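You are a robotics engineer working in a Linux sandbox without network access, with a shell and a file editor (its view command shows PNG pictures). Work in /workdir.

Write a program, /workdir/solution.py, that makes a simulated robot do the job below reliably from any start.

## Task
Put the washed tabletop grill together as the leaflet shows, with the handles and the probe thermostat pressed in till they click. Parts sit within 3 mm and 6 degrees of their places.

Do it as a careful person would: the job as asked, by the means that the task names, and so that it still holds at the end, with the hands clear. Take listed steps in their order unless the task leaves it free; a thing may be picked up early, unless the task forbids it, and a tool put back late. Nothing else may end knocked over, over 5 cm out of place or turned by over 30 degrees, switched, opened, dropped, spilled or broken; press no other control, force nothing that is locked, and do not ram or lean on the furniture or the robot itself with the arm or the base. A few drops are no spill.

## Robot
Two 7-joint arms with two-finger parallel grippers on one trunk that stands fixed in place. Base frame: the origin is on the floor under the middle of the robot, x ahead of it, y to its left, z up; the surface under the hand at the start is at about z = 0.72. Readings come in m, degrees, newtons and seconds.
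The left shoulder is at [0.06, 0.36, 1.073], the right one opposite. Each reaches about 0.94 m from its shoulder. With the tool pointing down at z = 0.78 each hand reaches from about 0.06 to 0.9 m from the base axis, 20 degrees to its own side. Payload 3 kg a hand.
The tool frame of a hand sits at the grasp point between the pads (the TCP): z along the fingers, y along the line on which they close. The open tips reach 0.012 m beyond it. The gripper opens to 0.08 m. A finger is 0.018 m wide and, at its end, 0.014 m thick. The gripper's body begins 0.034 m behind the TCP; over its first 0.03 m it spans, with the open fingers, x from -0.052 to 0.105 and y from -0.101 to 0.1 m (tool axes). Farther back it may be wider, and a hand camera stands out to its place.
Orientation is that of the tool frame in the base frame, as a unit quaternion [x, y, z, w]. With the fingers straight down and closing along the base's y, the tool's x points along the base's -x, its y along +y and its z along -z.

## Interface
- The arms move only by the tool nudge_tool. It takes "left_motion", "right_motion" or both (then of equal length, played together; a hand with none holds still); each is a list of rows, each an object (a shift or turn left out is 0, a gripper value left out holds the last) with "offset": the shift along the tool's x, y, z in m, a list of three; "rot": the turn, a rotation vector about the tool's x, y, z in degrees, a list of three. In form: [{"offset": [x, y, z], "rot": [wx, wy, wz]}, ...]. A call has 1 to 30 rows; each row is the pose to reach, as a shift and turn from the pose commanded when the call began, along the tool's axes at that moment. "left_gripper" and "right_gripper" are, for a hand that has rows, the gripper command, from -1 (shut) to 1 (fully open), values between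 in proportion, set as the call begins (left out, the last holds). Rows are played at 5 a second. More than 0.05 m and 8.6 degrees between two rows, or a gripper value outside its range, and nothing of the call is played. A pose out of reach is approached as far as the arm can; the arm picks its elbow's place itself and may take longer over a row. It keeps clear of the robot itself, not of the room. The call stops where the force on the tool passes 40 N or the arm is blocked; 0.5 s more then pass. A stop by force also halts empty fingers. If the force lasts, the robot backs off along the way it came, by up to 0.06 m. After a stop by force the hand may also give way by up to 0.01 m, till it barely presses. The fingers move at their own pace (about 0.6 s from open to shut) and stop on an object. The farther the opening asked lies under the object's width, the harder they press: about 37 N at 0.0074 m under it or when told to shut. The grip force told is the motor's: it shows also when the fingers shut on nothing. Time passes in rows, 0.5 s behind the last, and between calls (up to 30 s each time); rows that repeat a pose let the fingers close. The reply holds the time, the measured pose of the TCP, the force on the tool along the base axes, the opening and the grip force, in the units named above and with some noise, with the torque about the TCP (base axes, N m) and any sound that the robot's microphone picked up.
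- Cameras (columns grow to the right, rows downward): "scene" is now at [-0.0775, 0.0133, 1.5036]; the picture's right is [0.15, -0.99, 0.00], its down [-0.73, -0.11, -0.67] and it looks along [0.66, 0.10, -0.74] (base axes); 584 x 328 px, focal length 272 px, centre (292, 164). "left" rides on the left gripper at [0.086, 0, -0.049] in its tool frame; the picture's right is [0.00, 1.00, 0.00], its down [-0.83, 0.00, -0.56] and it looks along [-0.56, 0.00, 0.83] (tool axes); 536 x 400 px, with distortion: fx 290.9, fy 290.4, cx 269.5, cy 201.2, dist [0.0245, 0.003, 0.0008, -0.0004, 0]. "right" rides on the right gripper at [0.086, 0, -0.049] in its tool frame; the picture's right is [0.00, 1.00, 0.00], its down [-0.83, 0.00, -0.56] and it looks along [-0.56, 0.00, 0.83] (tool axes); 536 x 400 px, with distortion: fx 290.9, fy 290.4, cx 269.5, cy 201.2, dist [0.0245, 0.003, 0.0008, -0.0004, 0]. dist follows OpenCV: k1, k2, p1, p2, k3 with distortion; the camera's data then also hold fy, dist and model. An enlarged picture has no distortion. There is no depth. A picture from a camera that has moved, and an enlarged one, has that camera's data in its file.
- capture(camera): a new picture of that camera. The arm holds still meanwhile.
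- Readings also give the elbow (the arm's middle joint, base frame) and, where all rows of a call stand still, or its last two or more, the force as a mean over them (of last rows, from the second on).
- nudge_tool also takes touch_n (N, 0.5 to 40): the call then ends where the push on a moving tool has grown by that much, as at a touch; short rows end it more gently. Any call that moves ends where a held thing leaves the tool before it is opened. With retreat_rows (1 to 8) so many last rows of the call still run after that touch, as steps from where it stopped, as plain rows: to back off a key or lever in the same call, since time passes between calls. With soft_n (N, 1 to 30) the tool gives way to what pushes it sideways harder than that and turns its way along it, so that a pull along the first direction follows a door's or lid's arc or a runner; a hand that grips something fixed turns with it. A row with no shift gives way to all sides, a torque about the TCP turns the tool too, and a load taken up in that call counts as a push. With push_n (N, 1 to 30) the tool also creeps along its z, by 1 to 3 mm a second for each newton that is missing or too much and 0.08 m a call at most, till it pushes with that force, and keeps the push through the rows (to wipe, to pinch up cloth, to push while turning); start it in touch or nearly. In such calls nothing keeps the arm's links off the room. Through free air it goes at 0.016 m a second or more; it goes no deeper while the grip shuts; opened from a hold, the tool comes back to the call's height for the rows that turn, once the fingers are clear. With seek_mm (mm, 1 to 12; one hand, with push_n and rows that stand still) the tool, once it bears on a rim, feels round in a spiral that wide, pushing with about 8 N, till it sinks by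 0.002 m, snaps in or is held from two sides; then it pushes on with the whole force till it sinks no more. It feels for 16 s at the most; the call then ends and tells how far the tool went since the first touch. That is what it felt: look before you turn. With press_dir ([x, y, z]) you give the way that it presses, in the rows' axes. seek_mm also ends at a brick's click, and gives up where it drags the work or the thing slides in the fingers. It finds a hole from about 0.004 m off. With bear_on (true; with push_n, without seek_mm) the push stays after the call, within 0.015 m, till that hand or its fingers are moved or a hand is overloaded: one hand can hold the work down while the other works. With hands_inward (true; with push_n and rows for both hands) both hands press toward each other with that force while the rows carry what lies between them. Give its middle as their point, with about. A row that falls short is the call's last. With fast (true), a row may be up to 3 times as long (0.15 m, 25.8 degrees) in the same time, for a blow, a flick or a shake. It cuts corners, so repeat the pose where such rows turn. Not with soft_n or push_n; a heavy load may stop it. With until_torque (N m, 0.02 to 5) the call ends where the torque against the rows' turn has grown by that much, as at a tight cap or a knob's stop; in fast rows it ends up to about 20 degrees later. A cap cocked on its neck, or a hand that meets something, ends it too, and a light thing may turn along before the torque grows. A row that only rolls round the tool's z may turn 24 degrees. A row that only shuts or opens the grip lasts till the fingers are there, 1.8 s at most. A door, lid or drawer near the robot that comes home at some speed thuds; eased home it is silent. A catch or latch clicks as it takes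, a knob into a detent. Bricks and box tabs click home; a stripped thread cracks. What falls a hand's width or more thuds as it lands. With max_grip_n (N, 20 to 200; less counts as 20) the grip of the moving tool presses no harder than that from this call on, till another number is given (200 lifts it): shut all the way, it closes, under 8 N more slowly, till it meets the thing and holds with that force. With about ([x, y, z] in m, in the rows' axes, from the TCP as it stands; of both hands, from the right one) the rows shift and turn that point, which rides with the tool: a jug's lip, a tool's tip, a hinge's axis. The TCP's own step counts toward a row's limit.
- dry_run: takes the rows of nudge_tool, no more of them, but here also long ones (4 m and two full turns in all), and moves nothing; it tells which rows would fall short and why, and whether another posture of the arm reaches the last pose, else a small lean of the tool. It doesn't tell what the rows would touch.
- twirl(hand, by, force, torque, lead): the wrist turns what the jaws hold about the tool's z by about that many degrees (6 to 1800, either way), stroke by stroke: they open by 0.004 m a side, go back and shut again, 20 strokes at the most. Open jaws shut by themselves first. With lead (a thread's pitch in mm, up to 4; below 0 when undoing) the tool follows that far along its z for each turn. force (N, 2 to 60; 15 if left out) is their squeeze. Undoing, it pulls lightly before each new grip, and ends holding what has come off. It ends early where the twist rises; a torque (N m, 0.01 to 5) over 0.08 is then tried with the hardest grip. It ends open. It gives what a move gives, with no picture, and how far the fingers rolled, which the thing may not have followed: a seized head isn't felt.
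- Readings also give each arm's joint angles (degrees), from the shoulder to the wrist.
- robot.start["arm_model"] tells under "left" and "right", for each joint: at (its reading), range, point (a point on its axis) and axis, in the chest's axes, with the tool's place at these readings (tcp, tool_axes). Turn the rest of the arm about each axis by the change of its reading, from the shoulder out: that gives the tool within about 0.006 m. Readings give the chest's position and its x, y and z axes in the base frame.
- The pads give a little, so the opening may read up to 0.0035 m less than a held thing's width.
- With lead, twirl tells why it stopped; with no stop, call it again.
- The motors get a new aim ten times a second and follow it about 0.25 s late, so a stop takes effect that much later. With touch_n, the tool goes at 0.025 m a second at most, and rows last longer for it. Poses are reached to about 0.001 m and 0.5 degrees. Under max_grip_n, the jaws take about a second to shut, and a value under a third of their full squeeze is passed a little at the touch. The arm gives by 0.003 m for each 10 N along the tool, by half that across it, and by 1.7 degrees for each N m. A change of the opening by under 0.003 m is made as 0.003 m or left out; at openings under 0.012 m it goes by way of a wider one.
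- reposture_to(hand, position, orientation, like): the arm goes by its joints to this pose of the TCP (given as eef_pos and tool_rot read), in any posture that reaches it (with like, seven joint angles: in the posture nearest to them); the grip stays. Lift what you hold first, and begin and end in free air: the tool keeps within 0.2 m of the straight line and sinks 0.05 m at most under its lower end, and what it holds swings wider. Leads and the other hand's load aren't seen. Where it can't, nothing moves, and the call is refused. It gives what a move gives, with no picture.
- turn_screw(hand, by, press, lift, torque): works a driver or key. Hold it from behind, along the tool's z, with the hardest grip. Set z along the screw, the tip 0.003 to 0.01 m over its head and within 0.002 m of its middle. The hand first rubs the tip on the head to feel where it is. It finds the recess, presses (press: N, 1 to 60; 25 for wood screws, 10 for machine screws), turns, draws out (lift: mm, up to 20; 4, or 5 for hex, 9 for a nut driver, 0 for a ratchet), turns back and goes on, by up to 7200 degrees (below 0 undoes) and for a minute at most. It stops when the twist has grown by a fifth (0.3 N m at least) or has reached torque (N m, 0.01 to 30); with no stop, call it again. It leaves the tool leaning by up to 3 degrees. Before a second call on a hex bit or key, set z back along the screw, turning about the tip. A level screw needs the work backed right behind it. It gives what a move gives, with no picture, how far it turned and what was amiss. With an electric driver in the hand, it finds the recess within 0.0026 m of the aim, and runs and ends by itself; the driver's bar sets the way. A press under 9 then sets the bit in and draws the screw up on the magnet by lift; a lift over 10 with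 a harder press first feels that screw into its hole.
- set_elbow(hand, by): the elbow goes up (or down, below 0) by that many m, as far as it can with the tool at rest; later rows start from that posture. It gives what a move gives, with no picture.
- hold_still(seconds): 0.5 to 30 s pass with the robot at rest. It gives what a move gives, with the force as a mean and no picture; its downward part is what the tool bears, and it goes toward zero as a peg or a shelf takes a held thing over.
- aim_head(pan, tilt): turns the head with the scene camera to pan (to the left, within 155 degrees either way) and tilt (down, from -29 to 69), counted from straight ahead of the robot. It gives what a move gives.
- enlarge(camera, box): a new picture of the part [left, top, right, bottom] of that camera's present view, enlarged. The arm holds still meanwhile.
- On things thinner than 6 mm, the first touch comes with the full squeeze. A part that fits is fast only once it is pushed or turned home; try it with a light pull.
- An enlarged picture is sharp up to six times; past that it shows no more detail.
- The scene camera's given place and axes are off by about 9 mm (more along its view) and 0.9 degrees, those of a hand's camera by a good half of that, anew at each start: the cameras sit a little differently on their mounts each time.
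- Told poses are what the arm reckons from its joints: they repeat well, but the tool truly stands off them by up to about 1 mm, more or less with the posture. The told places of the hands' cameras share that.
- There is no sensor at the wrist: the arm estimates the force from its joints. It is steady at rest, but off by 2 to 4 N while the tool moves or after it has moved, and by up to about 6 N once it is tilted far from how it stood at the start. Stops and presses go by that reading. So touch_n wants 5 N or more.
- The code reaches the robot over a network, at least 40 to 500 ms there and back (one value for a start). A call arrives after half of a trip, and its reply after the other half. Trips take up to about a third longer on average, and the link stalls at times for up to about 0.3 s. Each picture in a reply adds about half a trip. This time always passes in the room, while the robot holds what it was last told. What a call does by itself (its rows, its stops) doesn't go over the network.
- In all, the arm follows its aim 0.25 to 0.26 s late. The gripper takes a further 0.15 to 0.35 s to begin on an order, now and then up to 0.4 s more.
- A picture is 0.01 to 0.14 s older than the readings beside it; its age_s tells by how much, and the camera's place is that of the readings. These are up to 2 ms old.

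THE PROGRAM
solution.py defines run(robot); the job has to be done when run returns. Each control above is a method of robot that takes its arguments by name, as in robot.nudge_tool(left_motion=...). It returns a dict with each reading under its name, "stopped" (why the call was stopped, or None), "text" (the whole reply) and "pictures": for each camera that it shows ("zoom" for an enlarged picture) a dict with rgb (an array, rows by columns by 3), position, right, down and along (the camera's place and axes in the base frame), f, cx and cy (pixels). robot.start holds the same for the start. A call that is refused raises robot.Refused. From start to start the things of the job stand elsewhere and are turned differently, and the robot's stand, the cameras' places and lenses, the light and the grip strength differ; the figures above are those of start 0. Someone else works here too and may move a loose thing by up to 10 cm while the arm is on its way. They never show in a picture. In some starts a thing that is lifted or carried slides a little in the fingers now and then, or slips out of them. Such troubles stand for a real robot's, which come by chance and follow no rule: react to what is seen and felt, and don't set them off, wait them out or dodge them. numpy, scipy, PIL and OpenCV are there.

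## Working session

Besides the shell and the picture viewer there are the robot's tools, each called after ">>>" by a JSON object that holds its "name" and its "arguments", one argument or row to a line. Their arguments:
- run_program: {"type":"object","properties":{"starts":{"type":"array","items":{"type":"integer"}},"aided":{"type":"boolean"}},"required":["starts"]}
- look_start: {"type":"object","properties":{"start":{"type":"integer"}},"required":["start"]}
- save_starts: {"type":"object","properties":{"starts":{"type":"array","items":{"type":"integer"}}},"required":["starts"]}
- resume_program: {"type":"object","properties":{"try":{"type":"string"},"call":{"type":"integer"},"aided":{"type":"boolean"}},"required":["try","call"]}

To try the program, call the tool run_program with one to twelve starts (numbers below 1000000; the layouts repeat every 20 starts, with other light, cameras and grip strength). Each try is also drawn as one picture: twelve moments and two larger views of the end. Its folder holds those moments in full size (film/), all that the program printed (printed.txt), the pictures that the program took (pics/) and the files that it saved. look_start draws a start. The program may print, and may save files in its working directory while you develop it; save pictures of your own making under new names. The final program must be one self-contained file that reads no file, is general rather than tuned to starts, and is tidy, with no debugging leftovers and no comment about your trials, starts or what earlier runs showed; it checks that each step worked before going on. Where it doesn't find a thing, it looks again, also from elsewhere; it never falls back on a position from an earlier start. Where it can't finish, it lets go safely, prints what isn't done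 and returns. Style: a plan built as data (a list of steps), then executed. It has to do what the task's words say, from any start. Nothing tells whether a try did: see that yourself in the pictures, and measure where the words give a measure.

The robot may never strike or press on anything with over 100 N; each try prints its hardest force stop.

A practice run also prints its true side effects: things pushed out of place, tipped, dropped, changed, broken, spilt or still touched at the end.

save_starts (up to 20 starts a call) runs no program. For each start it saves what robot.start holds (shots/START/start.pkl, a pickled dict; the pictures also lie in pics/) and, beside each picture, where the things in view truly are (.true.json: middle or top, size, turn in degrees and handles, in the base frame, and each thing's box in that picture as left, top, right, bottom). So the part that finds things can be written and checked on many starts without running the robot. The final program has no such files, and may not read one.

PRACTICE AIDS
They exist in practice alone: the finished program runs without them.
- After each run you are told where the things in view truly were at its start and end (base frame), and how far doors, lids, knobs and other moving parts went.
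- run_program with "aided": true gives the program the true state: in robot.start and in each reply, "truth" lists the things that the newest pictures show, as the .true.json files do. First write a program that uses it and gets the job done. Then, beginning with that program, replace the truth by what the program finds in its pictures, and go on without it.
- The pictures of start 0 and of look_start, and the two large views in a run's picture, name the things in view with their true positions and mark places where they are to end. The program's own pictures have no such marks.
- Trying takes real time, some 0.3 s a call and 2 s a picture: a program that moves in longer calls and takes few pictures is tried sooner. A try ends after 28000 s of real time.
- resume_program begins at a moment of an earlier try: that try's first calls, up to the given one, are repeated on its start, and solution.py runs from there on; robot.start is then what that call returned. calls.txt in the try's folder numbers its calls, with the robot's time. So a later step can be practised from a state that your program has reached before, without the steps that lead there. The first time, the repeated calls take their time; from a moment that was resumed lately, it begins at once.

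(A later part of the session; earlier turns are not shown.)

```bash
cd /workdir && cp -r src tmp/src_028 && ./mk && cat src/i_job.py
```

```text
# --------------------------------------------------------------------------------------------------- getting about

class Pilot:
    """Moves the two arms about over the table."""

    def __init__(self, robot):
        self.robot = robot
        self.arms = Arm(robot, "right"), Arm(robot, "left")
        self.bench = None

    def travel(self, arm, pose, gap=None):
        """Takes a hand up, across at a height at which it clears everything, and down to a pose."""
        if pose is not arm.home:
            self.park(but=arm)
        speed = arm.load.kind.speed if arm.load else 1.0
        for height in min(arm.pose[2, 3], pose[2, 3]) + np.arange(0, 0.3, 0.015):
            path = arm.route(pose, height)
            if self.is_clear(arm, path, gap):
                break
        for leg in (path[:1], path[1:], [pose]):
            distance, angle = apart(arm.pose, leg[-1])
            if distance > 3 * MM or angle > 1:
                arm.move(*leg, speed=speed, gap=gap if len(leg) > 1 else None)
            if len(leg) > 1:
                arm.raise_elbow()
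        if gap is not None and abs(arm.opening - gap) > 3:
            arm.set_gap(gap)

    def is_clear(self, arm, path, gap):
        if self.bench is None:
            return True
        others = self.bench.bodies(arm.load) + [(SURROUNDINGS, self.bench.table), (TOP, self.bench.table @ mm(z=35))]
        for a, b in zip(path, path[1:]):
            step = as_step(inv(a) @ b)
            for share in np.linspace(0, 1, int(np.linalg.norm(step) / 0.03) + 2):
                if room_between(arm.bodies(a @ as_pose(step * share), gap), others, 12 * MM) < 12 * MM:
                    return False
        return True

    def park(self, but=None):
        for arm in self.arms:
            if arm is not but and apart(arm.pose, arm.home)[0] > 0.03:
                self.travel(arm, arm.home, OPEN)


# -------------------------------------------------------------------------------------------------------- looking

RIGHT_HAND_KINDS = [CUP, THERMOSTAT, ELEMENT, WARMER, HANDLE, CHUTE, INSULATOR]
AREAS = [((0.0, 0.38), 0.36, [PLATE, REFLECTOR]),           # middle, viewing distance, and the kinds likely there
         ((0.16, 0.0), 0.24, [BACK_GUARD, SIDE_GUARD]),
         ((0.0, -0.24), 0.32, RIGHT_HAND_KINDS),
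         ((0.0, -0.46), 0.34, RIGHT_HAND_KINDS)]
ANGLES = [(0, 22), (75, 22), (-75, 22), (40, 35), (-40, 35), (0, 42)]       # bearings and slants to look from
CALIBRATION_ANGLES = [(0, 15), (50, 30), (-60, 34), (-120, 34), (-180, 25), (0, 45), (25, 42), (-25, 42)]


def sight_housing(view, near, radius, grid, sweep, others=()):
    """The best fit of the housing within a radius of a pose and a sweep of turns."""
    poses = search(view, HOUSING, turn(z=heading(near)), near[:3, 3], radius, grid, sweep, keep=4)
    fits = [fit(HOUSING, pose, [view], spread(2 * grid, 2 * grid, 4, 0.6, 0.6, 1), others) for pose in poses]
    return max(fits, default=Fit(near))


class Scout(Pilot):
    """Finds the housing and the parts."""

    def __init__(self, robot):
        super().__init__(robot)
        self.head = Camera(robot, "scene", np.eye(4))

    def look(self, arm, target, bearing, slant, distance, points=None):
        """A hand camera's picture of a target, or None where that viewpoint is awkward."""
        pose = arm.viewpoint(target, bearing, slant, distance)
        if arm.strain(pose) > 5 or self.bench.room(arm.bodies(pose, OPEN)) < 0.02:
            return None
        self.travel(arm, pose, OPEN)
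        return arm.picture(points)

    def inspect(self, centre, distance, points=None, first=0):
        """Two views of a spot from different sides, by whichever arm can take them."""
        views = []
        for arm in sorted(self.arms, key=lambda arm: np.linalg.norm(arm.points[0] - centre)):
            for bearing, slant in ANGLES[first:] + ANGLES[:first]:
                if len(views) < 2:
                    views += filter(None, [self.look(arm, centre, -bearing * arm.side, slant, distance, points)])
        return views

    def overview(self, points=None):
        view = self.head.picture(np.eye(4), points)
        view.blockers = [body for arm in self.arms for body in (arm.limbs(), *arm.bodies(arm.pose)[:2])]
        return view

    def find_housing(self):
        """The red housing's rough pose, from the head camera."""
        for pan, tilt in ((None, None), (0, 48), (25, 45), (-25, 45)):
            if pan is not None:
                self.head.place = View(self.robot.aim_head(pan=pan, tilt=tilt)["pictures"]["scene"]).told
            view = self.overview()
            red, green, blue = np.moveaxis(view.smooth, 2, 0)
            mask = ((red > 1.8 * green) & (red > 1.8 * blue) & (red > 40)).astype(np.uint8)
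            _, _, stats, centres = cv2.connectedComponentsWithStats(cv2.dilate(mask, np.ones((3, 3))))
            for blob in np.argsort(-stats[1:, cv2.CC_STAT_AREA])[:3] + 1:
                centre = view.ground(centres[blob], TABLE_HEIGHT + 0.04)[0]
                close = self.overview(around(centre, 0.2))
                found = sight_housing(close, shift(*centre[:2], TABLE_HEIGHT), 0.07, 2.5, 90)
                if found.score > 0.5:
                    return shift(*found.pose[:2, 3], TABLE_HEIGHT) @ turn(z=heading(found.pose))
        raise Trouble("the housing is not to be seen")

    def calibrate_hand(self, arm, housing, doubt):
        """Finds how a hand's camera truly sits; returns the housing's pose as it shows then, or None on failure."""
        centre = apply(housing, (0, 0, 0.05))
        ahead = np.degrees(np.arctan2(*(centre - arm.points[0])[1::-1]))
        for aside in (0, 20, -20):
            views, sightings, arm.camera.mount[:] = [], [], np.eye(4)
            for bearing, slant in CALIBRATION_ANGLES:
                bearing = ahead + aside + bearing * arm.side
                view = len(views) < 4 and self.look(arm, centre, bearing, slant, 0.3, around(centre, 0.17))
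                for level in (0, 12, -12) if view else ():
                    found = sight_housing(view, mm(z=level) @ housing, 0.05, 1.5, 8)
                    if found.score > 0.82:
                        views.append(view)
                        sightings.append(found.pose)
                        break
            if len(views) > 1:
                pad_view = arm.picture()
                pad_view.blockers = []
                pose, factor, strays = calibrate(pad_view, HOUSING, housing, doubt, views, sightings)
                if strays < 4 * MM:
                    arm.camera.focal_scale = factor
                    return pose
        return None

    def get_bearings(self):
        """Finds the housing, and by it how the three cameras truly sit."""
        self.park()
        sightings = [self.find_housing()]
        for _ in range(3):
            housing, doubt = sightings[-1], spread(20, 20, 3, 0.1, 0.1, 5)
            self.bench = Bench(housing)
            for arm in sorted(self.arms, key=lambda arm: np.linalg.norm(arm.points[0] - sightings[-1][:3, 3])):
                if housing is not None:
                    housing, doubt = self.calibrate_hand(arm, housing, doubt), spread(1, 1, 1, 0.1, 0.1, 0.15)
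            self.park()
            sightings.append(self.find_housing())
            if housing is not None and apart(*sightings[-2:])[0] < 12 * MM:
                break
        else:
            raise Trouble("the cameras cannot be calibrated")
        self.bench = Bench(housing)
        if apart(sightings[0], sightings[-1])[0] > 12 * MM:
            self.bench.table = sightings[0] @ inv(sightings[-1]) @ housing
        view = self.overview(around(apply(housing, HOUSING.middle), 0.17))
        sightings = [sight_housing(view, mm(z=level) @ housing, 0.06, 1.5, 8) for level in range(-45, 46, 15)]
        found = fit(HOUSING, max(sightings).pose, [view], spread(6, 6, 6, 1, 1, 1))
        self.head.mount[:] = inv(view.told) @ housing @ inv(found.pose) @ view.pose

    def examine(self, kind, pose, but=None, doubt=None):
        """A closer look from two sides at a place where a part seems to be."""
        shape = kind.shape
        middle = apply(pose, shape.middle)
        views = self.inspect(middle, max(0.19, shape.size), np.vstack([apply(pose, shape.frame), around(middle, 0.05)]))
        if not views:
            return Fit(pose)
        doubt = spread(2.5, 2.5, 3, 3, 3, 3, upright_at(shape, pose)) if doubt is None else doubt
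        return best_fit(shape, pose, views, doubt, 2.5, self.bench.bodies(but))

    def recognise(self, kind, views, levels=(4,), doubtful=0):
        """Adds the missing parts of a kind that show in the views; so many doubtful places get a closer look."""
        bench, tried = self.bench, []
        fits = bench.candidates(kind, views, levels) if bench.missing(kind) else []
        for found in sorted(fits, reverse=True):
            middle = apply(found.pose, kind.shape.middle)
            if not bench.missing(kind) or found.score < 0.45:
                break
            if any(np.linalg.norm(middle - other) < 8 * MM for other in tried):
                continue
            if not bench.plausible(kind, found.pose, views):
                continue
            if found.score < 0.74:
                if len(tried) >= doubtful:
                    break
                tried.append(middle)
                found = bench.discount(kind, self.examine(kind, found.pose))
            if found.score > 0.68:
                bench.add(kind, found.pose)

    def survey(self, kinds):
        """Looks over the areas where parts of these kinds are likely to be."""
        seen = []
        for (x, y), distance, likely in AREAS:
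            wanted = [kind for kind in likely if kind in kinds and self.bench.missing(kind)]
            if wanted:
                views = self.inspect(apply(self.bench.table, (x, y, 0.01)), distance)
                seen += [(kind, views) for kind in wanted]
                for kind in wanted:
                    self.recognise(kind, views)
        for kind, views in seen:
            self.recognise(kind, views, doubtful=2)

    def retrace(self, part):
        """Looks from four sides round the spot where a part was lost, and takes the best that fits for it."""
        def likeliest(fits):
            return max((each for each in fits if bench.plausible(kind, each.pose, views)), default=Fit(part.pose))

        bench, kind, levels = self.bench, part.kind, self.bench.levels_at(part.middle)
        spot = np.r_[part.middle[:2], bench.table[2, 3] + max(np.mean(levels), 20) * MM]
        views = self.inspect(spot, 0.3, first=part.sought)
        views += self.inspect(spot, max(0.22, 0.9 * kind.shape.size), first=3 + part.sought)
        for other in bench.neighbours(part, 0.09) if views else []:
            found = bench.refit(other, views)
            if found.score > 0.7 and found.views > 1:
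                other.pose = found.pose
        fits = [bench.refit(Part(kind, pose), views) for other, pose, _ in bench.haunts if other is kind and views]
        found = likeliest(each for each in fits if each.views > 1)
        if found.score <= 0.8:
            resting = [] if kind.sway else bench.candidates(kind, views[:2], levels)
            fits = [bench.polish(kind, each.pose, views) for each in resting if each.score > 0.5]
            found = max(found, likeliest(bench.fallen(part, views, levels, kind.falls) + fits))
        if 0.42 < found.score < 0.68:
            found = max(found, bench.discount(kind, self.examine(kind, found.pose)))
        if found.score < 0.68 and not kind.sway:
            propped = [tilt @ rest for tilt in PROPPED for rest in kind.rests]
            found = max(found, likeliest(bench.fallen(part, views, levels, propped)))
        if found.score > 0.68 - 0.04 * min(part.sought, 2):
            bench.add(kind, found.pose)
        part.sought += 1

    def find(self, kind):
        """Sees to it that a loose part of the kind is known: looks where one was lost, and then ever more widely."""
        bench = self.bench
        lost = [part for part in bench.lost if part.kind is kind]
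        for part in lost:
            if bench.missing(kind):
                self.retrace(part)
        if not bench.loose(kind) and not (kind.sway and lost):
            self.survey([kind])
            last = lost[0].middle if lost else bench.housing[:3, 3]
            spots = [apply(bench.table, (x, y, 0.02)) for x in (-0.11, 0.11) for y in np.arange(-0.5, 0.55, 0.2)]
            for spot in sorted(spots, key=lambda spot: np.linalg.norm(spot - last)):
                if not bench.loose(kind):
                    self.recognise(kind, self.inspect(spot, 0.27, first=1), bench.levels_at(spot), doubtful=2)
        if not bench.loose(kind):
            raise Trouble("no %s is to be found" % kind.name)

    def follow_housing(self, newest=None):
        """A view from the head; by it, the housing and what is seated in it are followed if they have moved."""
        bench = self.bench
        view = self.overview(apply(bench.housing, around((-0.02, 0, 0.06), 0.19)))
        others = bench.bodies()[1:]
        found = fit(HOUSING, bench.housing, [view], spread(1.5, 1.5, 0.1, 0.02, 0.02, 0.5), others)
        if found.score < 0.55 and found.count > 150:
            moved = sight_housing(view, bench.housing, 0.12, 2.0, 60, others)
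            found = moved if moved.score > 0.65 else found
        if found.score >= 0.55 and found.count > 150:
            for part in bench.parts:
                if part.seated or part is newest:
                    part.pose = found.pose @ inv(bench.housing) @ part.pose
            bench.housing = found.pose
        return view

    def close_view(self, arm, part, place, mend):
        """A hand camera's picture of a part at a place.

        mend is the small shift that makes the hand's told pose agree with the housing. It is improved by what shows
        of the housing, applied to the view, and returned with it.
        """
        bench, shape = self.bench, part.kind.shape
        points = np.vstack([apply(pose, shape.frame) for pose in (part.pose, bench.housing @ place.pose)])
        view = arm.picture(np.vstack([points, around(points.mean(0), 0.06)]))
        doubt = spread(0.8, 0.8, 0.6, 0.1, 0.1, 0.1, inv(bench.housing) @ arm.pose)
        found = fit(HOUSING, inv(mend) @ bench.housing, [view], doubt, bench.bodies()[1:])
        change, total = (apart(pose, found.pose)[0] / MM for pose in (inv(mend) @ bench.housing, bench.housing))
        if found.score > 0.6 and total < 1.7 + found.count / 80 and (change < 1.8 or found.count > 85):
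            mend = bench.housing @ inv(found.pose)
            if found.count > 85:
                arm.mends.append((arm.pose, (mend @ arm.pose - arm.pose)[:3, 3], min(found.count / 200, 1)))
        view.told, view.tool = mend @ view.told, mend @ view.tool
        return view, mend


# ------------------------------------------------------------------------------------------------------- handling
< truncated lines 283-327 >
...rt)
        arm.load, arm.hold, arm.grip, part.seated = part, hold, inv(hold.pose), False
        self.origin = arm.pose @ arm.grip, self.way_out(part.place) if part.place else mm(z=30)
        arm.swing(arm.pose, 0, 1)
        if arm.feel(self.origin[1] @ arm.pose, 14, stride=4):
            bench.misses.append((part.kind, part.middle, arm, hold))
            arm.load = None
            raise Lost(part, "is stuck")

    def way_out(self, place):
        return shift(*self.bench.housing[:3, :3] @ place.clear * MM)

    def measure_grip(self, part, move, mend, grip, pitch=1.2):
        """Measures how a part lies in the fingers, where it is expected as grip says, to within a pitch in degrees."""
        arm, overview = move.arm, self.follow_housing()
        view, mend[:] = self.close_view(arm, part, move.place, mend)
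        doubt = spread(1.2, 0.7, 1.5, 0.7, pitch, 0.5, inv(grip))
        found = best_fit(part.kind.shape, view.tool @ grip, [view, overview], doubt, (4, 2, 4, 3, 7, 3),
                         self.bench.bodies(part), view.tool @ arm.grip)
        if found.score > 0.5:
            arm.grip = inv(view.tool) @ found.pose
        elif move.place.exact:
            raise Trouble("the %s cannot be made out in the fingers" % part.kind.name)

    def show_face(self, part, move, mend, hover):
        """Measures a guard that the cameras would see edge on, while its face is turned towards the head."""
        arm, here = move.arm, shift(*hover[:3, 3])
        towards = unit(self.head.place[:3, 3] - hover[:3, 3])
        poses = [mm(z=8) @ here @ turn(z=angle) @ inv(here) @ hover for angle in (0, 20, -20, 40, -40, 60, -60)]
        poses = [pose for pose in poses if abs((pose @ arm.grip)[:3, 1] @ towards) > 0.3 and arm.strain(pose) < 15]
        if poses:
            self.travel(arm, poses[0])
            self.measure_grip(part, move, mend, arm.grip)

    def line_up(self, part, move, mend, aside):
        """Brings the held part exactly before its place; returns the tool's pose at which it will be in there."""
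        bench, arm, place = self.bench, move.arm, move.place
        target = shift(*place.pose[:3, :3] @ mm(*aside)[:3, 3]) @ move.target
        grip, pitch = (arm.grip, 0.3) if place.wall else (inv(move.hold.pose), 1.2)
        for _ in range(4):
            self.measure_grip(part, move, mend, grip, pitch)
            goal = mm(z=place.drop) @ inv(mend) @ bench.housing @ target @ inv(arm.grip)
            before = self.way_out(place) @ goal
            distance, angle = apart(arm.pose, before)
            if arm.solve(goal) is None:
                raise Trouble("the %s has turned too far in the fingers" % part.kind.name)
            if distance > 40 * MM:
                self.travel(arm, mm(z=22) @ before)
            elif distance > 10 * MM:
                arm.move(mm(z=(arm.pose[2, 3] - before[2, 3]) / MM) @ before, speed=0.3)
            arm.settle(before)
            if distance < 4 * MM and angle < 2.5:
                break
        if place.clear[2] == 0:
            goal = self.level_with_table(arm, place, goal)
        return goal

    def level_with_table(self, arm, place, goal):
        """Sets the height at which a part goes in from the front by touching the table with it."""
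        height = place.pose[2, 3] + place.drop * MM
        if arm.feel(shift(z=-height - 4 * MM) @ arm.pose, 5, expected=7):
            goal = shift(z=np.clip(arm.pose[2, 3] + height - goal[2, 3], -4 * MM, 4 * MM)) @ goal
        arm.settle(self.way_out(place) @ goal)
        return goal

    def insert(self, arm, place, goal, seek):
        """Feels the held part into its place; returns whether it has got so far that the hand may let go."""
        inward = -unit(self.way_out(place)[:3, 3])

        def short():
            return (goal[:3, 3] - arm.pose[:3, 3]) @ inward / MM

        arm.clicked = False
        if arm.hold.hang:
            arm.feel(goal, 8, stride=2)
            goal = arm.swing(goal, 1, 0)
            arm.feel(mm(z=-5) @ goal, 5)
            return True
        arm.feel(shift(*inward * (0 if place.drop and place.clear[2] else 6 * MM)) @ goal, 8, stride=2)
        if place.clear[2] == 0 and not place.clicks and short() > 1:
            arm.feel(shift(*inward * 5 * MM) @ goal, 11)
        if seek and short() > place.guided:
            arm.seek(inward, 8)
        if short() > place.guided:
            return False
        if place.wall:
            arm.go(self.bench.housing @ place.leaning @ inv(self.bench.housing) @ arm.pose, speed=0.04)
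        return not place.clicks or self.press_home(arm, inward, goal)

    def press_home(self, arm, inward, goal):
        """Presses the held part in, ever harder, till it clicks; without a click, a light pull tells if it is fast."""
        for force, depth in ((16, 6), (25, 8), (30, 11), (35, 16)):
            if not arm.clicked and not arm.feel(shift(*inward * depth * MM) @ goal, force):
                arm.move(shift(*inward * -2 * MM) @ arm.pose, speed=0.05)
        return arm.clicked or bool(arm.feel(shift(*inward * -8 * MM) @ arm.pose, 6))

    def put(self, part, move):
        arm, place = move.arm, move.place
        mend = arm.usual_mend(self.bench.housing @ move.target @ inv(arm.grip))
        self.bench.haunts.append((part.kind, self.bench.housing @ place.pose, place))
        part.place = None
        if place.clear[2] == 0:
            self.travel(arm, mm(z=95) @ self.bench.housing @ move.target @ inv(arm.grip))
            _, mend = self.close_view(arm, part, place, mend)
        for count, aside in enumerate(place.tries):
            hover = mm(z=place.drop + 22) @ self.way_out(place) @ self.bench.housing @ move.target @ inv(arm.grip)
            if place.wall:
                self.show_face(part, move, mend, hover)
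            if place.wall or not count:
                self.travel(arm, hover)
            goal = self.line_up(part, move, mend, aside or ())
            part.place = place
            if self.insert(arm, place, goal, seek=aside is None):
                self.let_go(arm)
                self.placings.append(place)
                part.pose = self.bench.housing @ place.pose @ move.place_twin
                return self.verify(arm, part, mend)
            arm.feel(self.way_out(place) @ goal, 14, stride=4)
            part.place = None
        raise Trouble("the %s does not go into its place" % part.kind.name)

    def let_go(self, arm):
        arm.load = None
        if arm.squeezes and arm.opening > 0.6:
            arm.set_gap(arm.opening + 9)
        arm.move(arm.pose @ BACK_OFF, speed=0.4)

    def measure_seat(self, arm, part, mend):
        """Measures how a part sits in its place, under the hand."""
        overview = self.follow_housing(part)
        view, mend[:] = self.close_view(arm, part, part.place, mend)
        doubt = spread(*part.place.play)
        return best_fit(part.kind.shape, part.pose, [view, overview], doubt, 3, self.bench.bodies(part))

    def verify(self, arm, part, mend):
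        """Returns whether a part that has just been put down sits in its place."""
        found = self.measure_seat(arm, part, mend)
        if found.score < 0.55 or not self.is_at(part, found.pose):
            self.park()
            self.follow_housing(part)
            first, found = found, self.examine(part.kind, part.pose, part, spread(*part.place.play))
            if found.score < first.score - 0.15:
                found = first
            if found.score < 0.7:
                found = max(found, self.examine(part.kind, first.pose, part))
        if part.place.clicks and arm.clicked and (found.score < 0.55 or apart(found.pose, part.pose)[0] < 7 * MM):
            return True
        if found.score < 0.55:
            raise Lost(part, "has not stayed in its place")
        sits = self.is_at(part, found.pose)
        if not (sits and part.place.wall):
            part.pose = found.pose
        return sits

    def is_at(self, part, pose):
        """Whether a measured pose agrees with the one that a part has in its place."""
        shape = part.kind.shape
        outward = unit(self.way_out(part.place)[:3, 3])
        proud = (apply(pose, shape.frame) - apply(part.pose, shape.frame)) @ outward
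        aside = np.linalg.norm(apply(pose, shape.middle) - part.middle)
        within = min(part.place.within + 0.5 * (self.placings.count(part.place) - 1), 4)
        return proud.max() < 4.5 * MM and aside < within * MM and apart(pose, part.pose)[1] < 6

    def put_back(self, arm):
        """Takes the held part back to where it came from, or failing that sets it down where the hand is."""
        part, (pose, way_out) = arm.load, self.origin
        tool = pose @ arm.hold.tip() @ inv(arm.grip)
        try:
            self.travel(arm, mm(z=10) @ way_out @ tool)
            if not arm.feel(way_out @ tool, 6, stride=3) and not arm.feel(tool, 7, stride=2, expected=4):
                arm.feel(mm(z=-5) @ arm.swing(tool, 1, 0), 6)
        except Trouble:
            if arm.load:
                arm.feel(mm(z=-200) @ arm.pose, 6, stride=3)
        finally:
            self.bench.lose(part)

    def recover(self, arm):
        """Frees a hand after a trouble, and sees whether the housing has kept its place."""
        if arm.load:
            self.put_back(arm)
        self.let_go(arm)
        self.park()
        self.follow_housing()

    def choose(self, kind, seat):
        """The next move by which a part of the kind gets to a seat, and the part that is moved in it."""
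        bench, loose = self.bench, self.bench.loose(kind)
        for parts, with_stops in itertools.product((list(filter(bench.is_urgent, loose)), loose), (False, True)):
            plans = [(*plan_moves(bench, self.arms, part, seat, stops_for(bench, part) if with_stops else []), part)
                     for part in parts]
            cost, moves, part = min(plans, key=lambda plan: plan[0], default=(np.inf, [], None))
            if cost < (np.inf if with_stops else 20):
                return part, moves[0]
        for other in bench.neighbours(loose[0], 0.2)[:3] if bench.misses_at(loose[0]) else []:
            move = plan_room(bench, self.arms, loose[0], seat, other)
            if move:
                return other, move
        bench.misses.append((kind, loose[0].middle, None, None))
        raise Lost(loose[0], "cannot be brought to its place by either hand")

    def attempt(self, kind, seat):
        """One pick and place on the way to a seat; returns whether a part sits there after it."""
        self.find(kind)
        for part in self.bench.loose(kind):
            if self.bench.has_fallen_into(part, seat):
                part.seated = True
                return True
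        arm = None
        try:
            part, move = self.choose(kind, seat)
            arm = move.arm
            self.take(part, move)
            part.seated = self.put(part, move) and move.place is seat
            return part.seated
        except Trouble as trouble:
            if isinstance(trouble, Lost):
                self.bench.lose(trouble.part)
            if arm:
                self.recover(arm)
            raise

    def put_in(self, kind, seat):
        """Brings a part of the kind to its seat, whatever comes between, or raises the last trouble."""
        last, told = Trouble("the %s does not sit in its place" % kind.name), []
        for _ in range(14):
            try:
                if self.attempt(kind, seat):
                    return
            except Trouble as trouble:
                last, told = trouble, told + [str(trouble)]
                if told.count(told[-1]) > (6 if isinstance(trouble, Lost) else 2):
                    break
        raise last

    def pinch_upright(self, arm, part, grasp, pose, mend):
        """Pinches a guard that leans as the pose says, and stands it up again.

        The warmer ties the two sloped guards together, so that one tips as far as the other is raised. Under it, every
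        other pinch therefore goes only half the way.
        """
        housing, tool = self.bench.housing, inv(mend) @ pose @ grasp
        upright = inv(mend) @ housing @ part.place.leaning @ inv(housing) @ part.pose @ grasp
        tied = part.kind is SIDE_GUARD and any(other.kind is WARMER and other.seated for other in self.bench.parts)
        arm.settle(tool @ mm(z=-32))
        if not arm.feel(tool, 6, stride=2, expected=2):
            arm.set_gap(0)
            arm.go(tool @ as_pose(as_step(inv(tool) @ upright) * (next(self.shares) if tied else 1)), speed=0.04)
        self.let_go(arm)

    def set_right(self, arm, part, grasp, opening):
        """Returns whether a seated part still sits well. If not, a guard is stood up; another part counts as loose."""
        place, middle, mend = part.place, part.kind.shape.middle, arm.usual_mend(part.pose @ grasp)
        self.travel(arm, part.pose @ grasp @ BACK_OFF, opening)
        found = self.measure_seat(arm, part, mend)
        aside = np.linalg.norm(apply(found.pose, middle) - apply(self.bench.housing @ place.pose, middle))
        if found.score < 0.6 or (lean(found.pose) < 4.6 if place.wall else aside < 2.7 * MM):
            return True
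        if place.wall:
            self.pinch_upright(arm, part, grasp, found.pose, mend)
        else:
            part.pose, part.seated = found.pose, False
        return False

    def sits_well(self, seat):
        """Looks at the part in a seat and sets it right if need be; returns whether there was no need."""
        part = next(part for part in self.bench.parts if part.place is seat and part.seated)
        ways = ways_to_hold(self.bench, self.arms, part, part.pose, seat.clear, [0])
        if not ways:
            return True
        arm, hold = min(ways, key=lambda way: way[1].cost + ways[way][0])
        try:
            if self.set_right(arm, part, ways[arm, hold][1] @ hold.pose, hold.opening):
                return True
        except Trouble:
            self.recover(arm)
        if not part.seated:
            self.put_in(part.kind, seat)
        return False

    def look_after(self, *seats):
        """Goes round parts that stand loosely in their seats and are easily shaken, till all in a row sit well."""
        in_a_row = 0
        for seat in seats * 4:
            in_a_row = in_a_row + 1 if self.sits_well(seat) else 0
            if in_a_row == len(seats):
                return
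        print("A splash guard or the bun warmer may sit a little off its place.")

    def withdraw(self):
        """Sets down what a hand still holds, and takes both hands away."""
        for arm in self.arms:
            try:
                if arm.load:
                    self.recover(arm)
                self.park(but=self.arms[arm is self.arms[0]])
            except (Trouble, self.robot.Refused) as trouble:
                print("The %s hand is not clear, since %s." % (arm.name, trouble))
```

```bash
cd /workdir && cat src/j_plan.py src/f_kinds.py src/h_planning.py
```

```text
# ----------------------------------------------------------------------------------------------------------- plan

SIDE_SLOTS = [slot(mm(5, 129 * side, 44), -side) for side in (1, -1)]
BACK_SLOT = slot(mm(89, 0, 44) @ turn(z=90), -1)
ON_GUARDS = Place(mm(43, 0, 96), (0, 0, 26), drop=2, guided=10, within=2.2)

PLAN = [
    (Job.put_in, CHUTE, Place(mm(-89, 0, 38), (0, 0, 22), drop=10, guided=8)),
    (Job.put_in, REFLECTOR, Place(mm(0, 0, 38.2), (0, 0, 32))),
    *[(Job.put_in, INSULATOR, Place(mm(x, y, 39.7), (0, 0, 19), drop=9.3)) for x in (55, -55) for y in (95, -95)],
    (Job.put_in, ELEMENT, Place(mm(0, -74, 39.7), (0, 0, 30), within=2.2)),
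    (Job.put_in, PLATE, Place(mm(0, 0, 55.8), (0, 0, 22), within=2.4)),
    *[(Job.put_in, HANDLE, Place(mm(0, y, 38), (0, 0, 22), guided=11, clicks=True)) for y in (153, -153)],
    *[(Job.put_in, SIDE_GUARD, seat) for seat in SIDE_SLOTS],
    (Job.put_in, BACK_GUARD, BACK_SLOT),
    (Job.look_after, *SIDE_SLOTS),
    (Job.put_in, WARMER, ON_GUARDS),
    (Job.put_in, THERMOSTAT, socket(mm(-104, -88, 10), 45, guided=25, clicks=True)),
    (Job.put_in, CUP, socket(mm(-72.3, 0, 10), 87, drop=2, guided=5, within=2.4)),
    (Job.look_after, *SIDE_SLOTS, BACK_SLOT, ON_GUARDS),
]


def kinds_in(steps):
    return [kind for action, kind, *_ in steps if action is Job.put_in]


def run(robot):
    job, left_to_do = Job(robot), list(PLAN)
    try:
        job.get_bearings()
        job.survey(kinds_in(PLAN))
        while left_to_do:
            action, *things = left_to_do[0]
            action(job, *things)
            left_to_do.pop(0)
    except Exception as trouble:
        undone = [kind.name for kind in kinds_in(left_to_do)]
        print("Stopped, since %s. Not done: %s." % (trouble, ", ".join(undone) or "the last look at the loose parts"))
    job.withdraw()
# ---------------------------------------------------------------------------------------------------------- kinds

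@dataclass(eq=False)
class Hold:
    """The tool's pose in a part's frame, the part's width there, and how wide the hand opens round it."""
    pose: np.ndarray
    width: float
    opening: int
    cost: float
    hang: float = 0.0       # the angle by which a part that is too heavy to be held level is tipped up

    def tip(self, share=1.0):
        """The part's motion, in its own frame, while it is tipped up about the rim that lies opposite the hold."""
        side = np.sign(self.pose[0, 3])
        hinge = mm(-77 * side, 0, 10)
        return hinge @ turn(y=-side * self.hang * share) @ inv(hinge)


def holds(point, yaws, width, opening, tilts=(0,), roll=0, cost=0.0, hang=0.0):
    """Holds at a point. At yaw 0 the fingers close along the part's y; a tilt above 0 raises the camera."""
    return [Hold(mm(*point) @ turn(z=yaw) @ DOWN @ turn(x=roll) @ turn(y=tilt), width, opening,
                 cost + abs(tilt - tilts[0]) / 12, hang) for yaw, tilt in itertools.product(yaws, tilts)]


@dataclass(eq=False)
class Kind:
    name: str
    shape: Shape
    holds: list
    tone: tuple                                                 # least and most brightness, and most colour
    grid: float                                                 # the step at which pictures are searched, mm
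    count: int = 1
    twins: list = field(default_factory=lambda: turns(0))       # turns after which it is the same
    rests: list = field(default_factory=lambda: [np.eye(4)])    # how it may lie on a level top
    falls: list = field(default_factory=lambda: ASKEW)          # how it may be tipped after a fall
    slack: tuple = (0,)                                         # angles by which the closing fingers may right it
    sway: float = 0.0                                           # how far it is free to lean in its slot
    reach_down: float = 0.0                                     # how far past the hold the tips feel for it, mm
    speed: float = 1.0
    faint: float = 0.0                                          # how much less than others its edges may score


DARK, GREY, WHITE, MIRROR = (0.15, 0.7, 0.55), (0.35, 1.7, 0.52), (0.72, 3.0, 0.5), (0.15, 1.1, 1.0)
TILTS, WIDE_TILTS = (0, 15, -15), (0, 15, -15, 30, -30)
HALF_TURN = turns(0, 180)
IN_RACK, LEANING = turns(4, -4, 9, -9, axis=X), turns(15, -15, 26, -26, 42, -42, axis=X)
ASKEW = turns(0, 16, -16, axis=X) + turns(14, -14, axis=Y)
PROPPED = [yaw @ turn(x=32) @ inv(yaw) for yaw in turns(*range(0, 360, 45))]
SLACK, GUARD_SLACK = (0, 6, -6, 11, -11), tuple(range(-30, 31, 2))

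CHUTE = Kind(
    "grease chute", chute_shape(),
    holds((0, 0, 30), [90], 18, 28, WIDE_TILTS) + holds((0, 0, 30), [0], 40, 48, WIDE_TILTS, cost=1)
    + holds((-6, 0, 30.5), [0], 40, 48, [-48], cost=5) + holds((6.5, 0, 29.5), [0], 40, 48, [56], cost=6)
    + holds((8, 0, 23), [0], 40, 48, [81], cost=3) + holds((-8, 0, 23), [0], 40, 48, [-81], cost=3),
    GREY, 1.0, twins=HALF_TURN, rests=[np.eye(4), mm(z=5) @ turn(y=81)],
    falls=turns(0, 25, 55, 81, 105, axis=Y) + turns(20, axis=X))
REFLECTOR = Kind(
    "heat reflector", reflector_shape(), holds((0, 0, 17), [90, -90], 3, 20, TILTS), GREY, 2.0, slack=SLACK, speed=0.7)
INSULATOR = Kind(
    "insulator", insulator_shape(),
    holds((0, 0, 28), [0], 18, 26, TILTS) + holds((0, 0, 29.5), [0], 18, 26, (30, -30), cost=3)
    + holds((-7.5, 0, 22.5), [0], 18, 30, [-47], cost=3) + holds((0, -10, 13), [0], 26, 36, roll=-90, cost=2)
    + holds((-6, 0, 13), [0], 18, 28, [-90], cost=2) + holds((-8, 0, 18), [0], 18, 28, (-90, -75), cost=3)
    + holds((-8, 0, 8), [0], 18, 28, (-90, -105), cost=3),
    WHITE, 1.0, count=4, rests=[np.eye(4), mm(z=9) @ turn(y=90)], falls=turns(0, 25, 50, 72, 90, axis=Y),
    twins=[yaw @ end for yaw in turns(*range(0, 360, 15)) for end in (np.eye(4), mm(z=26) @ turn(x=180))])
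ELEMENT = Kind(
    "heating element", element_shape(),
    holds((0, 0, 20), [90, -90], 44, 54, TILTS)
    + [hold for x in (34, -34) for y, roll in ((55, 0), (55, 15), (55, -15), (72, 0))
       for hold in holds((x, y, 16), [90, -90], 6.6, 18, TILTS, roll, cost=y / 6)],
    DARK, 1.5, slack=SLACK, speed=0.7)
PLATE = Kind(
    "cooking plate", plate_shape(),
    [hold for point in ((-79, -23, 26), (-79, 23, 26), (79, 0, 26)) for hang, cost in ((45, 0), (38, 3))
     for hold in holds(point, [-90, 90], 4, 13, cost=cost, hang=hang)],
    DARK, 2.5, slack=(0, 5, -5), reach_down=7, speed=0.5)
HANDLE = Kind(
    "carrying handle", handle_shape(),
    holds((0, 0, 42), [0], 16, 26, TILTS) + holds((0, -6, 40), [0], 12, 24, TILTS, roll=-90, cost=2)
    + holds((0, 6, 40), [0], 12, 24, TILTS, roll=90, cost=2)
    + [hold for x in (34, -34) for y, z, tilt in ((7.5, 21, 65), (6.5, 22, 90), (8, 20, 115), (8.5, 18, 135))
       for yaw in (1, -1) for hold in holds((x, y, z), [90 * yaw], 13.4, 26, [tilt * yaw], cost=5)],
    DARK, 1.5, count=2, twins=HALF_TURN, rests=[np.eye(4), mm(z=7) @ turn(x=90)],
    falls=turns(0, 25, 50, 75, 100, 125, 150, 180, axis=X))
SIDE_GUARD = Kind(
    "sloped splash guard", side_guard_shape(),
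    holds((25, 0, 61), [0, 180], 2, 10, WIDE_TILTS) + holds((-10, 0, 60), [0, 180], 2, 10, WIDE_TILTS, cost=1)
    + holds((7, 0, 72), [0, 180], 2, 10, TILTS, cost=5)
    + [hold for point in ((38, 0, 65), (7, 0, 73)) for hold in holds(point, [0, 180], 2, 17, TILTS, cost=7)],
    MIRROR, 1.5, count=2, rests=IN_RACK, falls=LEANING, slack=GUARD_SLACK, sway=9, speed=0.8)
BACK_GUARD = Kind(
    "long splash guard", back_guard_shape(),
    holds((0, 0, 69), [0], 2, 10, WIDE_TILTS) + holds((0, 0, 73), [0], 2, 17, TILTS, cost=5),
    MIRROR, 2.0, twins=HALF_TURN, rests=IN_RACK, falls=LEANING, slack=GUARD_SLACK, sway=9, speed=0.8)
WARMER = Kind(
    "bun warmer", warmer_shape(),
    holds((0, 0, 18), [90], 46, 54, WIDE_TILTS) + holds((0, 45, 18), [90, -90], 46, 54, WIDE_TILTS, cost=3)
    + holds((0, 85, 18), [90, -90], 46, 54, WIDE_TILTS, cost=9),
    GREY, 2.0, twins=HALF_TURN, slack=SLACK, speed=0.8, faint=0.13)
THERMOSTAT = Kind(
    "probe thermostat", thermostat_shape(),
    holds((-36, 0, 18), [180], 40, 52, (20, 10, 0, 30)) + holds((-40, 0, 18), [0], 40, 52, (0, -15), cost=3)
    + holds((-30, 0, 30), [90, -90], 60, 72, cost=6)
    + [hold for side in (1, -1) for yaw in (1, -1)
       for hold in holds((-30, 9 * side, 28), [90 * yaw], 60, 72, [25 * side * yaw], cost=6)
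       + holds((-30, 19 * side, 14), [90 * yaw], 60, 72, [90 * side * yaw], cost=6)],
    GREY, 1.5, falls=ASKEW + turns(90, -90, axis=X), slack=SLACK)
CUP = Kind(
    "grease cup", cup_shape(),
    holds((-46, 0, 20), [180], 21.5, 34, (25, 12, 35)) + holds((-43.5, 0, 22), [180], 21.5, 34, cost=3)
    + holds((-46, 0, 22), [0], 21.5, 34, (-22, 0), cost=4),
    DARK, 2.0, faint=0.08)


# ------------------------------------------------------------------------------------------------------- planning

@dataclass
class Move:
    """One pick and place. The twins are the turns of the part under which the hold is meant at either end."""
    arm: Arm
    hold: Hold
    pick_twin: np.ndarray
    slack: float
    place: Place
    place_twin: np.ndarray

    @property
    def target(self):
        """The pose, in the housing's frame, at which the part arrives."""
        return self.place.pose @ self.place_twin @ self.hold.tip()


BACK_OFF = mm(z=-55)
SPOTS = [(-153, -110, 0), (-153, 0, 0), (-153, 110, 0), (-40, 340, 6), (-60, -330, 4), (90, -330, 4), (0, -480, 4)]


def ways_to_hold(bench, arms, part, pose, clear, slacks):
    """For each arm and hold that can be at a part with this pose: the cost, the twin and the slack that do best."""
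    below = [(TOP, shift(*pose[:2, 3], apply(pose, part.kind.shape.frame)[:, 2].min())), *bench.stands]
    found = {}
    for arm, hold in itertools.product(arms, part.kind.holds):
        choices = []
        for twin, slack in itertools.product(part.kind.twins, slacks):
            tool = pose @ twin @ hold.pose @ turn(x=slack)
            if tool[2, 2] < -0.4 and abs(tool[2, 1]) < 0.45:
                choices.append((arm.strain(tool) + (slack / 4) ** 2 / 2, tool, twin, slack))
        for cost, tool, twin, slack in sorted(choices, key=lambda choice: choice[0]):
            if cost >= found.get((arm, hold), [np.inf])[0]:
                break
            fingers = finger_shape(hold.opening)
            tipped = pose @ twin @ hold.tip() @ inv(pose @ twin) @ tool
            hands = [(shape, at) for shape in (fingers, PALM) for at in (tool, tool @ mm(z=-15), tool @ mm(z=-30))]
            hands += [(PALM, tipped)] * bool(hold.hang)
            if clear[2] == 0:
                hands += [(PALM, mm(*np.multiply(clear, share)) @ tool) for share in (0.25, 0.5, 0.75, 1)]
                hands += [(fingers, mm(*clear) @ tool), (part.kind.shape, mm(*clear) @ pose)]
            room = min(bench.room(hands, part, 5 * MM), room_between([(fingers, tool)], below) + 2 * MM) / MM
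            if room > 0.3:
                cost += (5 - room) * 0.6 + arm.strain(tool @ BACK_OFF) / 2
                cost += arm.strain(mm(*clear) @ tipped) * (2 if hold.hang else 0.5)
                if cost < found.get((arm, hold), [np.inf])[0]:
                    found[arm, hold] = cost, twin, slack
    return found


def stops_for(bench, part):
    """Free places where a part may be set down for another hold or for the other arm."""
    def is_free(stop):
        lifts = [stop.clear] if stop.drop or stop.wall else [stop.clear, (0, 0, 7)]
        return bench.room([(shape, mm(*lift) @ bench.housing @ stop.pose) for lift in lifts], part) > 4 * MM

    kind, shape = part.kind, part.kind.shape
    stops, poses = [], []
    if kind is HANDLE:
        stops = [Place(mm(0, y, 38), drop=6, guided=3.5) for y in (153, -153)]
    if kind is SIDE_GUARD:
        stops = [slot(mm(5, 129 * side, 44), -side) for side in (1, -1)]
    if kind is INSULATOR:
        poses += [bench.housing @ mm(-89, y, 62) for y in (70, -70)]
        poses += [bench.table @ mm(*spot) @ kind.rests[1] for spot in ((-165, -160, 0), (-165, 160, 0), (60, 350, 6))]
    elif not kind.sway:
        rest = shift(*-apply(kind.rests[-1], shape.middle)[:2]) @ kind.rests[-1]
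        poses += [bench.table @ mm(*spot) @ yaw @ rest for spot in SPOTS for yaw in turns(0, 90, 180, 270)]
        if part.place is None and (rest[2, 2] > 0.9 or lean(part.pose) > 45):
            here = shift(*part.middle)
            poses += [here @ yaw @ inv(here) @ part.pose for yaw in turns(*range(30, 360, 30))]
    stops += [Place(inv(bench.housing) @ pose, guided=9, exact=kind is INSULATOR) for pose in poses
              if room_between([(shape, pose)], bench.holders + bench.stands) > 12 * MM]
    return list(filter(is_free, stops))


def plan_moves(bench, arms, part, seat, stops):
    """The cheapest moves that bring a part to its seat, if need be by way of up to three stops, and their cost."""
    @functools.cache
    def placing(place):
        return ways_to_hold(bench, arms, part, mm(z=place.drop) @ bench.housing @ place.pose, place.clear, [0])

    def cheapest(sources, place):
        options = [(np.inf, [])]
        for cost, moves, picking in sources:
            for (arm, hold), (pick_cost, pick_twin, slack) in picking.items():
                if (arm, hold) in placing(place):
                    place_cost, place_twin, _ = placing(place)[arm, hold]
                    options.append((cost + 4 + hold.cost + pick_cost + place_cost,
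                                    moves + [Move(arm, hold, pick_twin, slack, place, place_twin)]))
        return min(options, key=lambda option: option[0])

    misses = bench.misses_at(part)
    picking = ways_to_hold(bench, arms, part, part.pose, (0, 0, 40), part.kind.slack)
    sources = [(0, [], {way: (cost + 6 * misses.count(way), *rest) for way, (cost, *rest) in picking.items()})]
    best = cheapest(sources, seat)
    for enough in (20, 45, 90):
        if best[0] > enough:
            sources = [(*cheapest(sources, stop), placing(stop)) for stop in stops]
            best = min(best, cheapest(sources, seat), key=lambda option: option[0])
    return best


def plan_room(bench, arms, part, seat, other):
    """The move that takes another part out of the way between a part and its seat, or None if none helps."""
    def helps(pose):
        trial = copy.copy(bench)
        trial.parts = [each for each in bench.parts if each is not other] + [Part(other.kind, pose)]
        return plan_moves(trial, arms, part, seat, stops_for(trial, part))[0] < np.inf

    if not helps(shift(z=1.0) @ other.pose):
        return None
    plans = sorted((plan_moves(bench, arms, other, stop, []) for stop in stops_for(bench, other)), key=lambda p: p[0])
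    moves = [moves[0] for _, moves in plans if moves]
    return next((move for move in moves if helps(bench.housing @ move.place.pose)), None)
```

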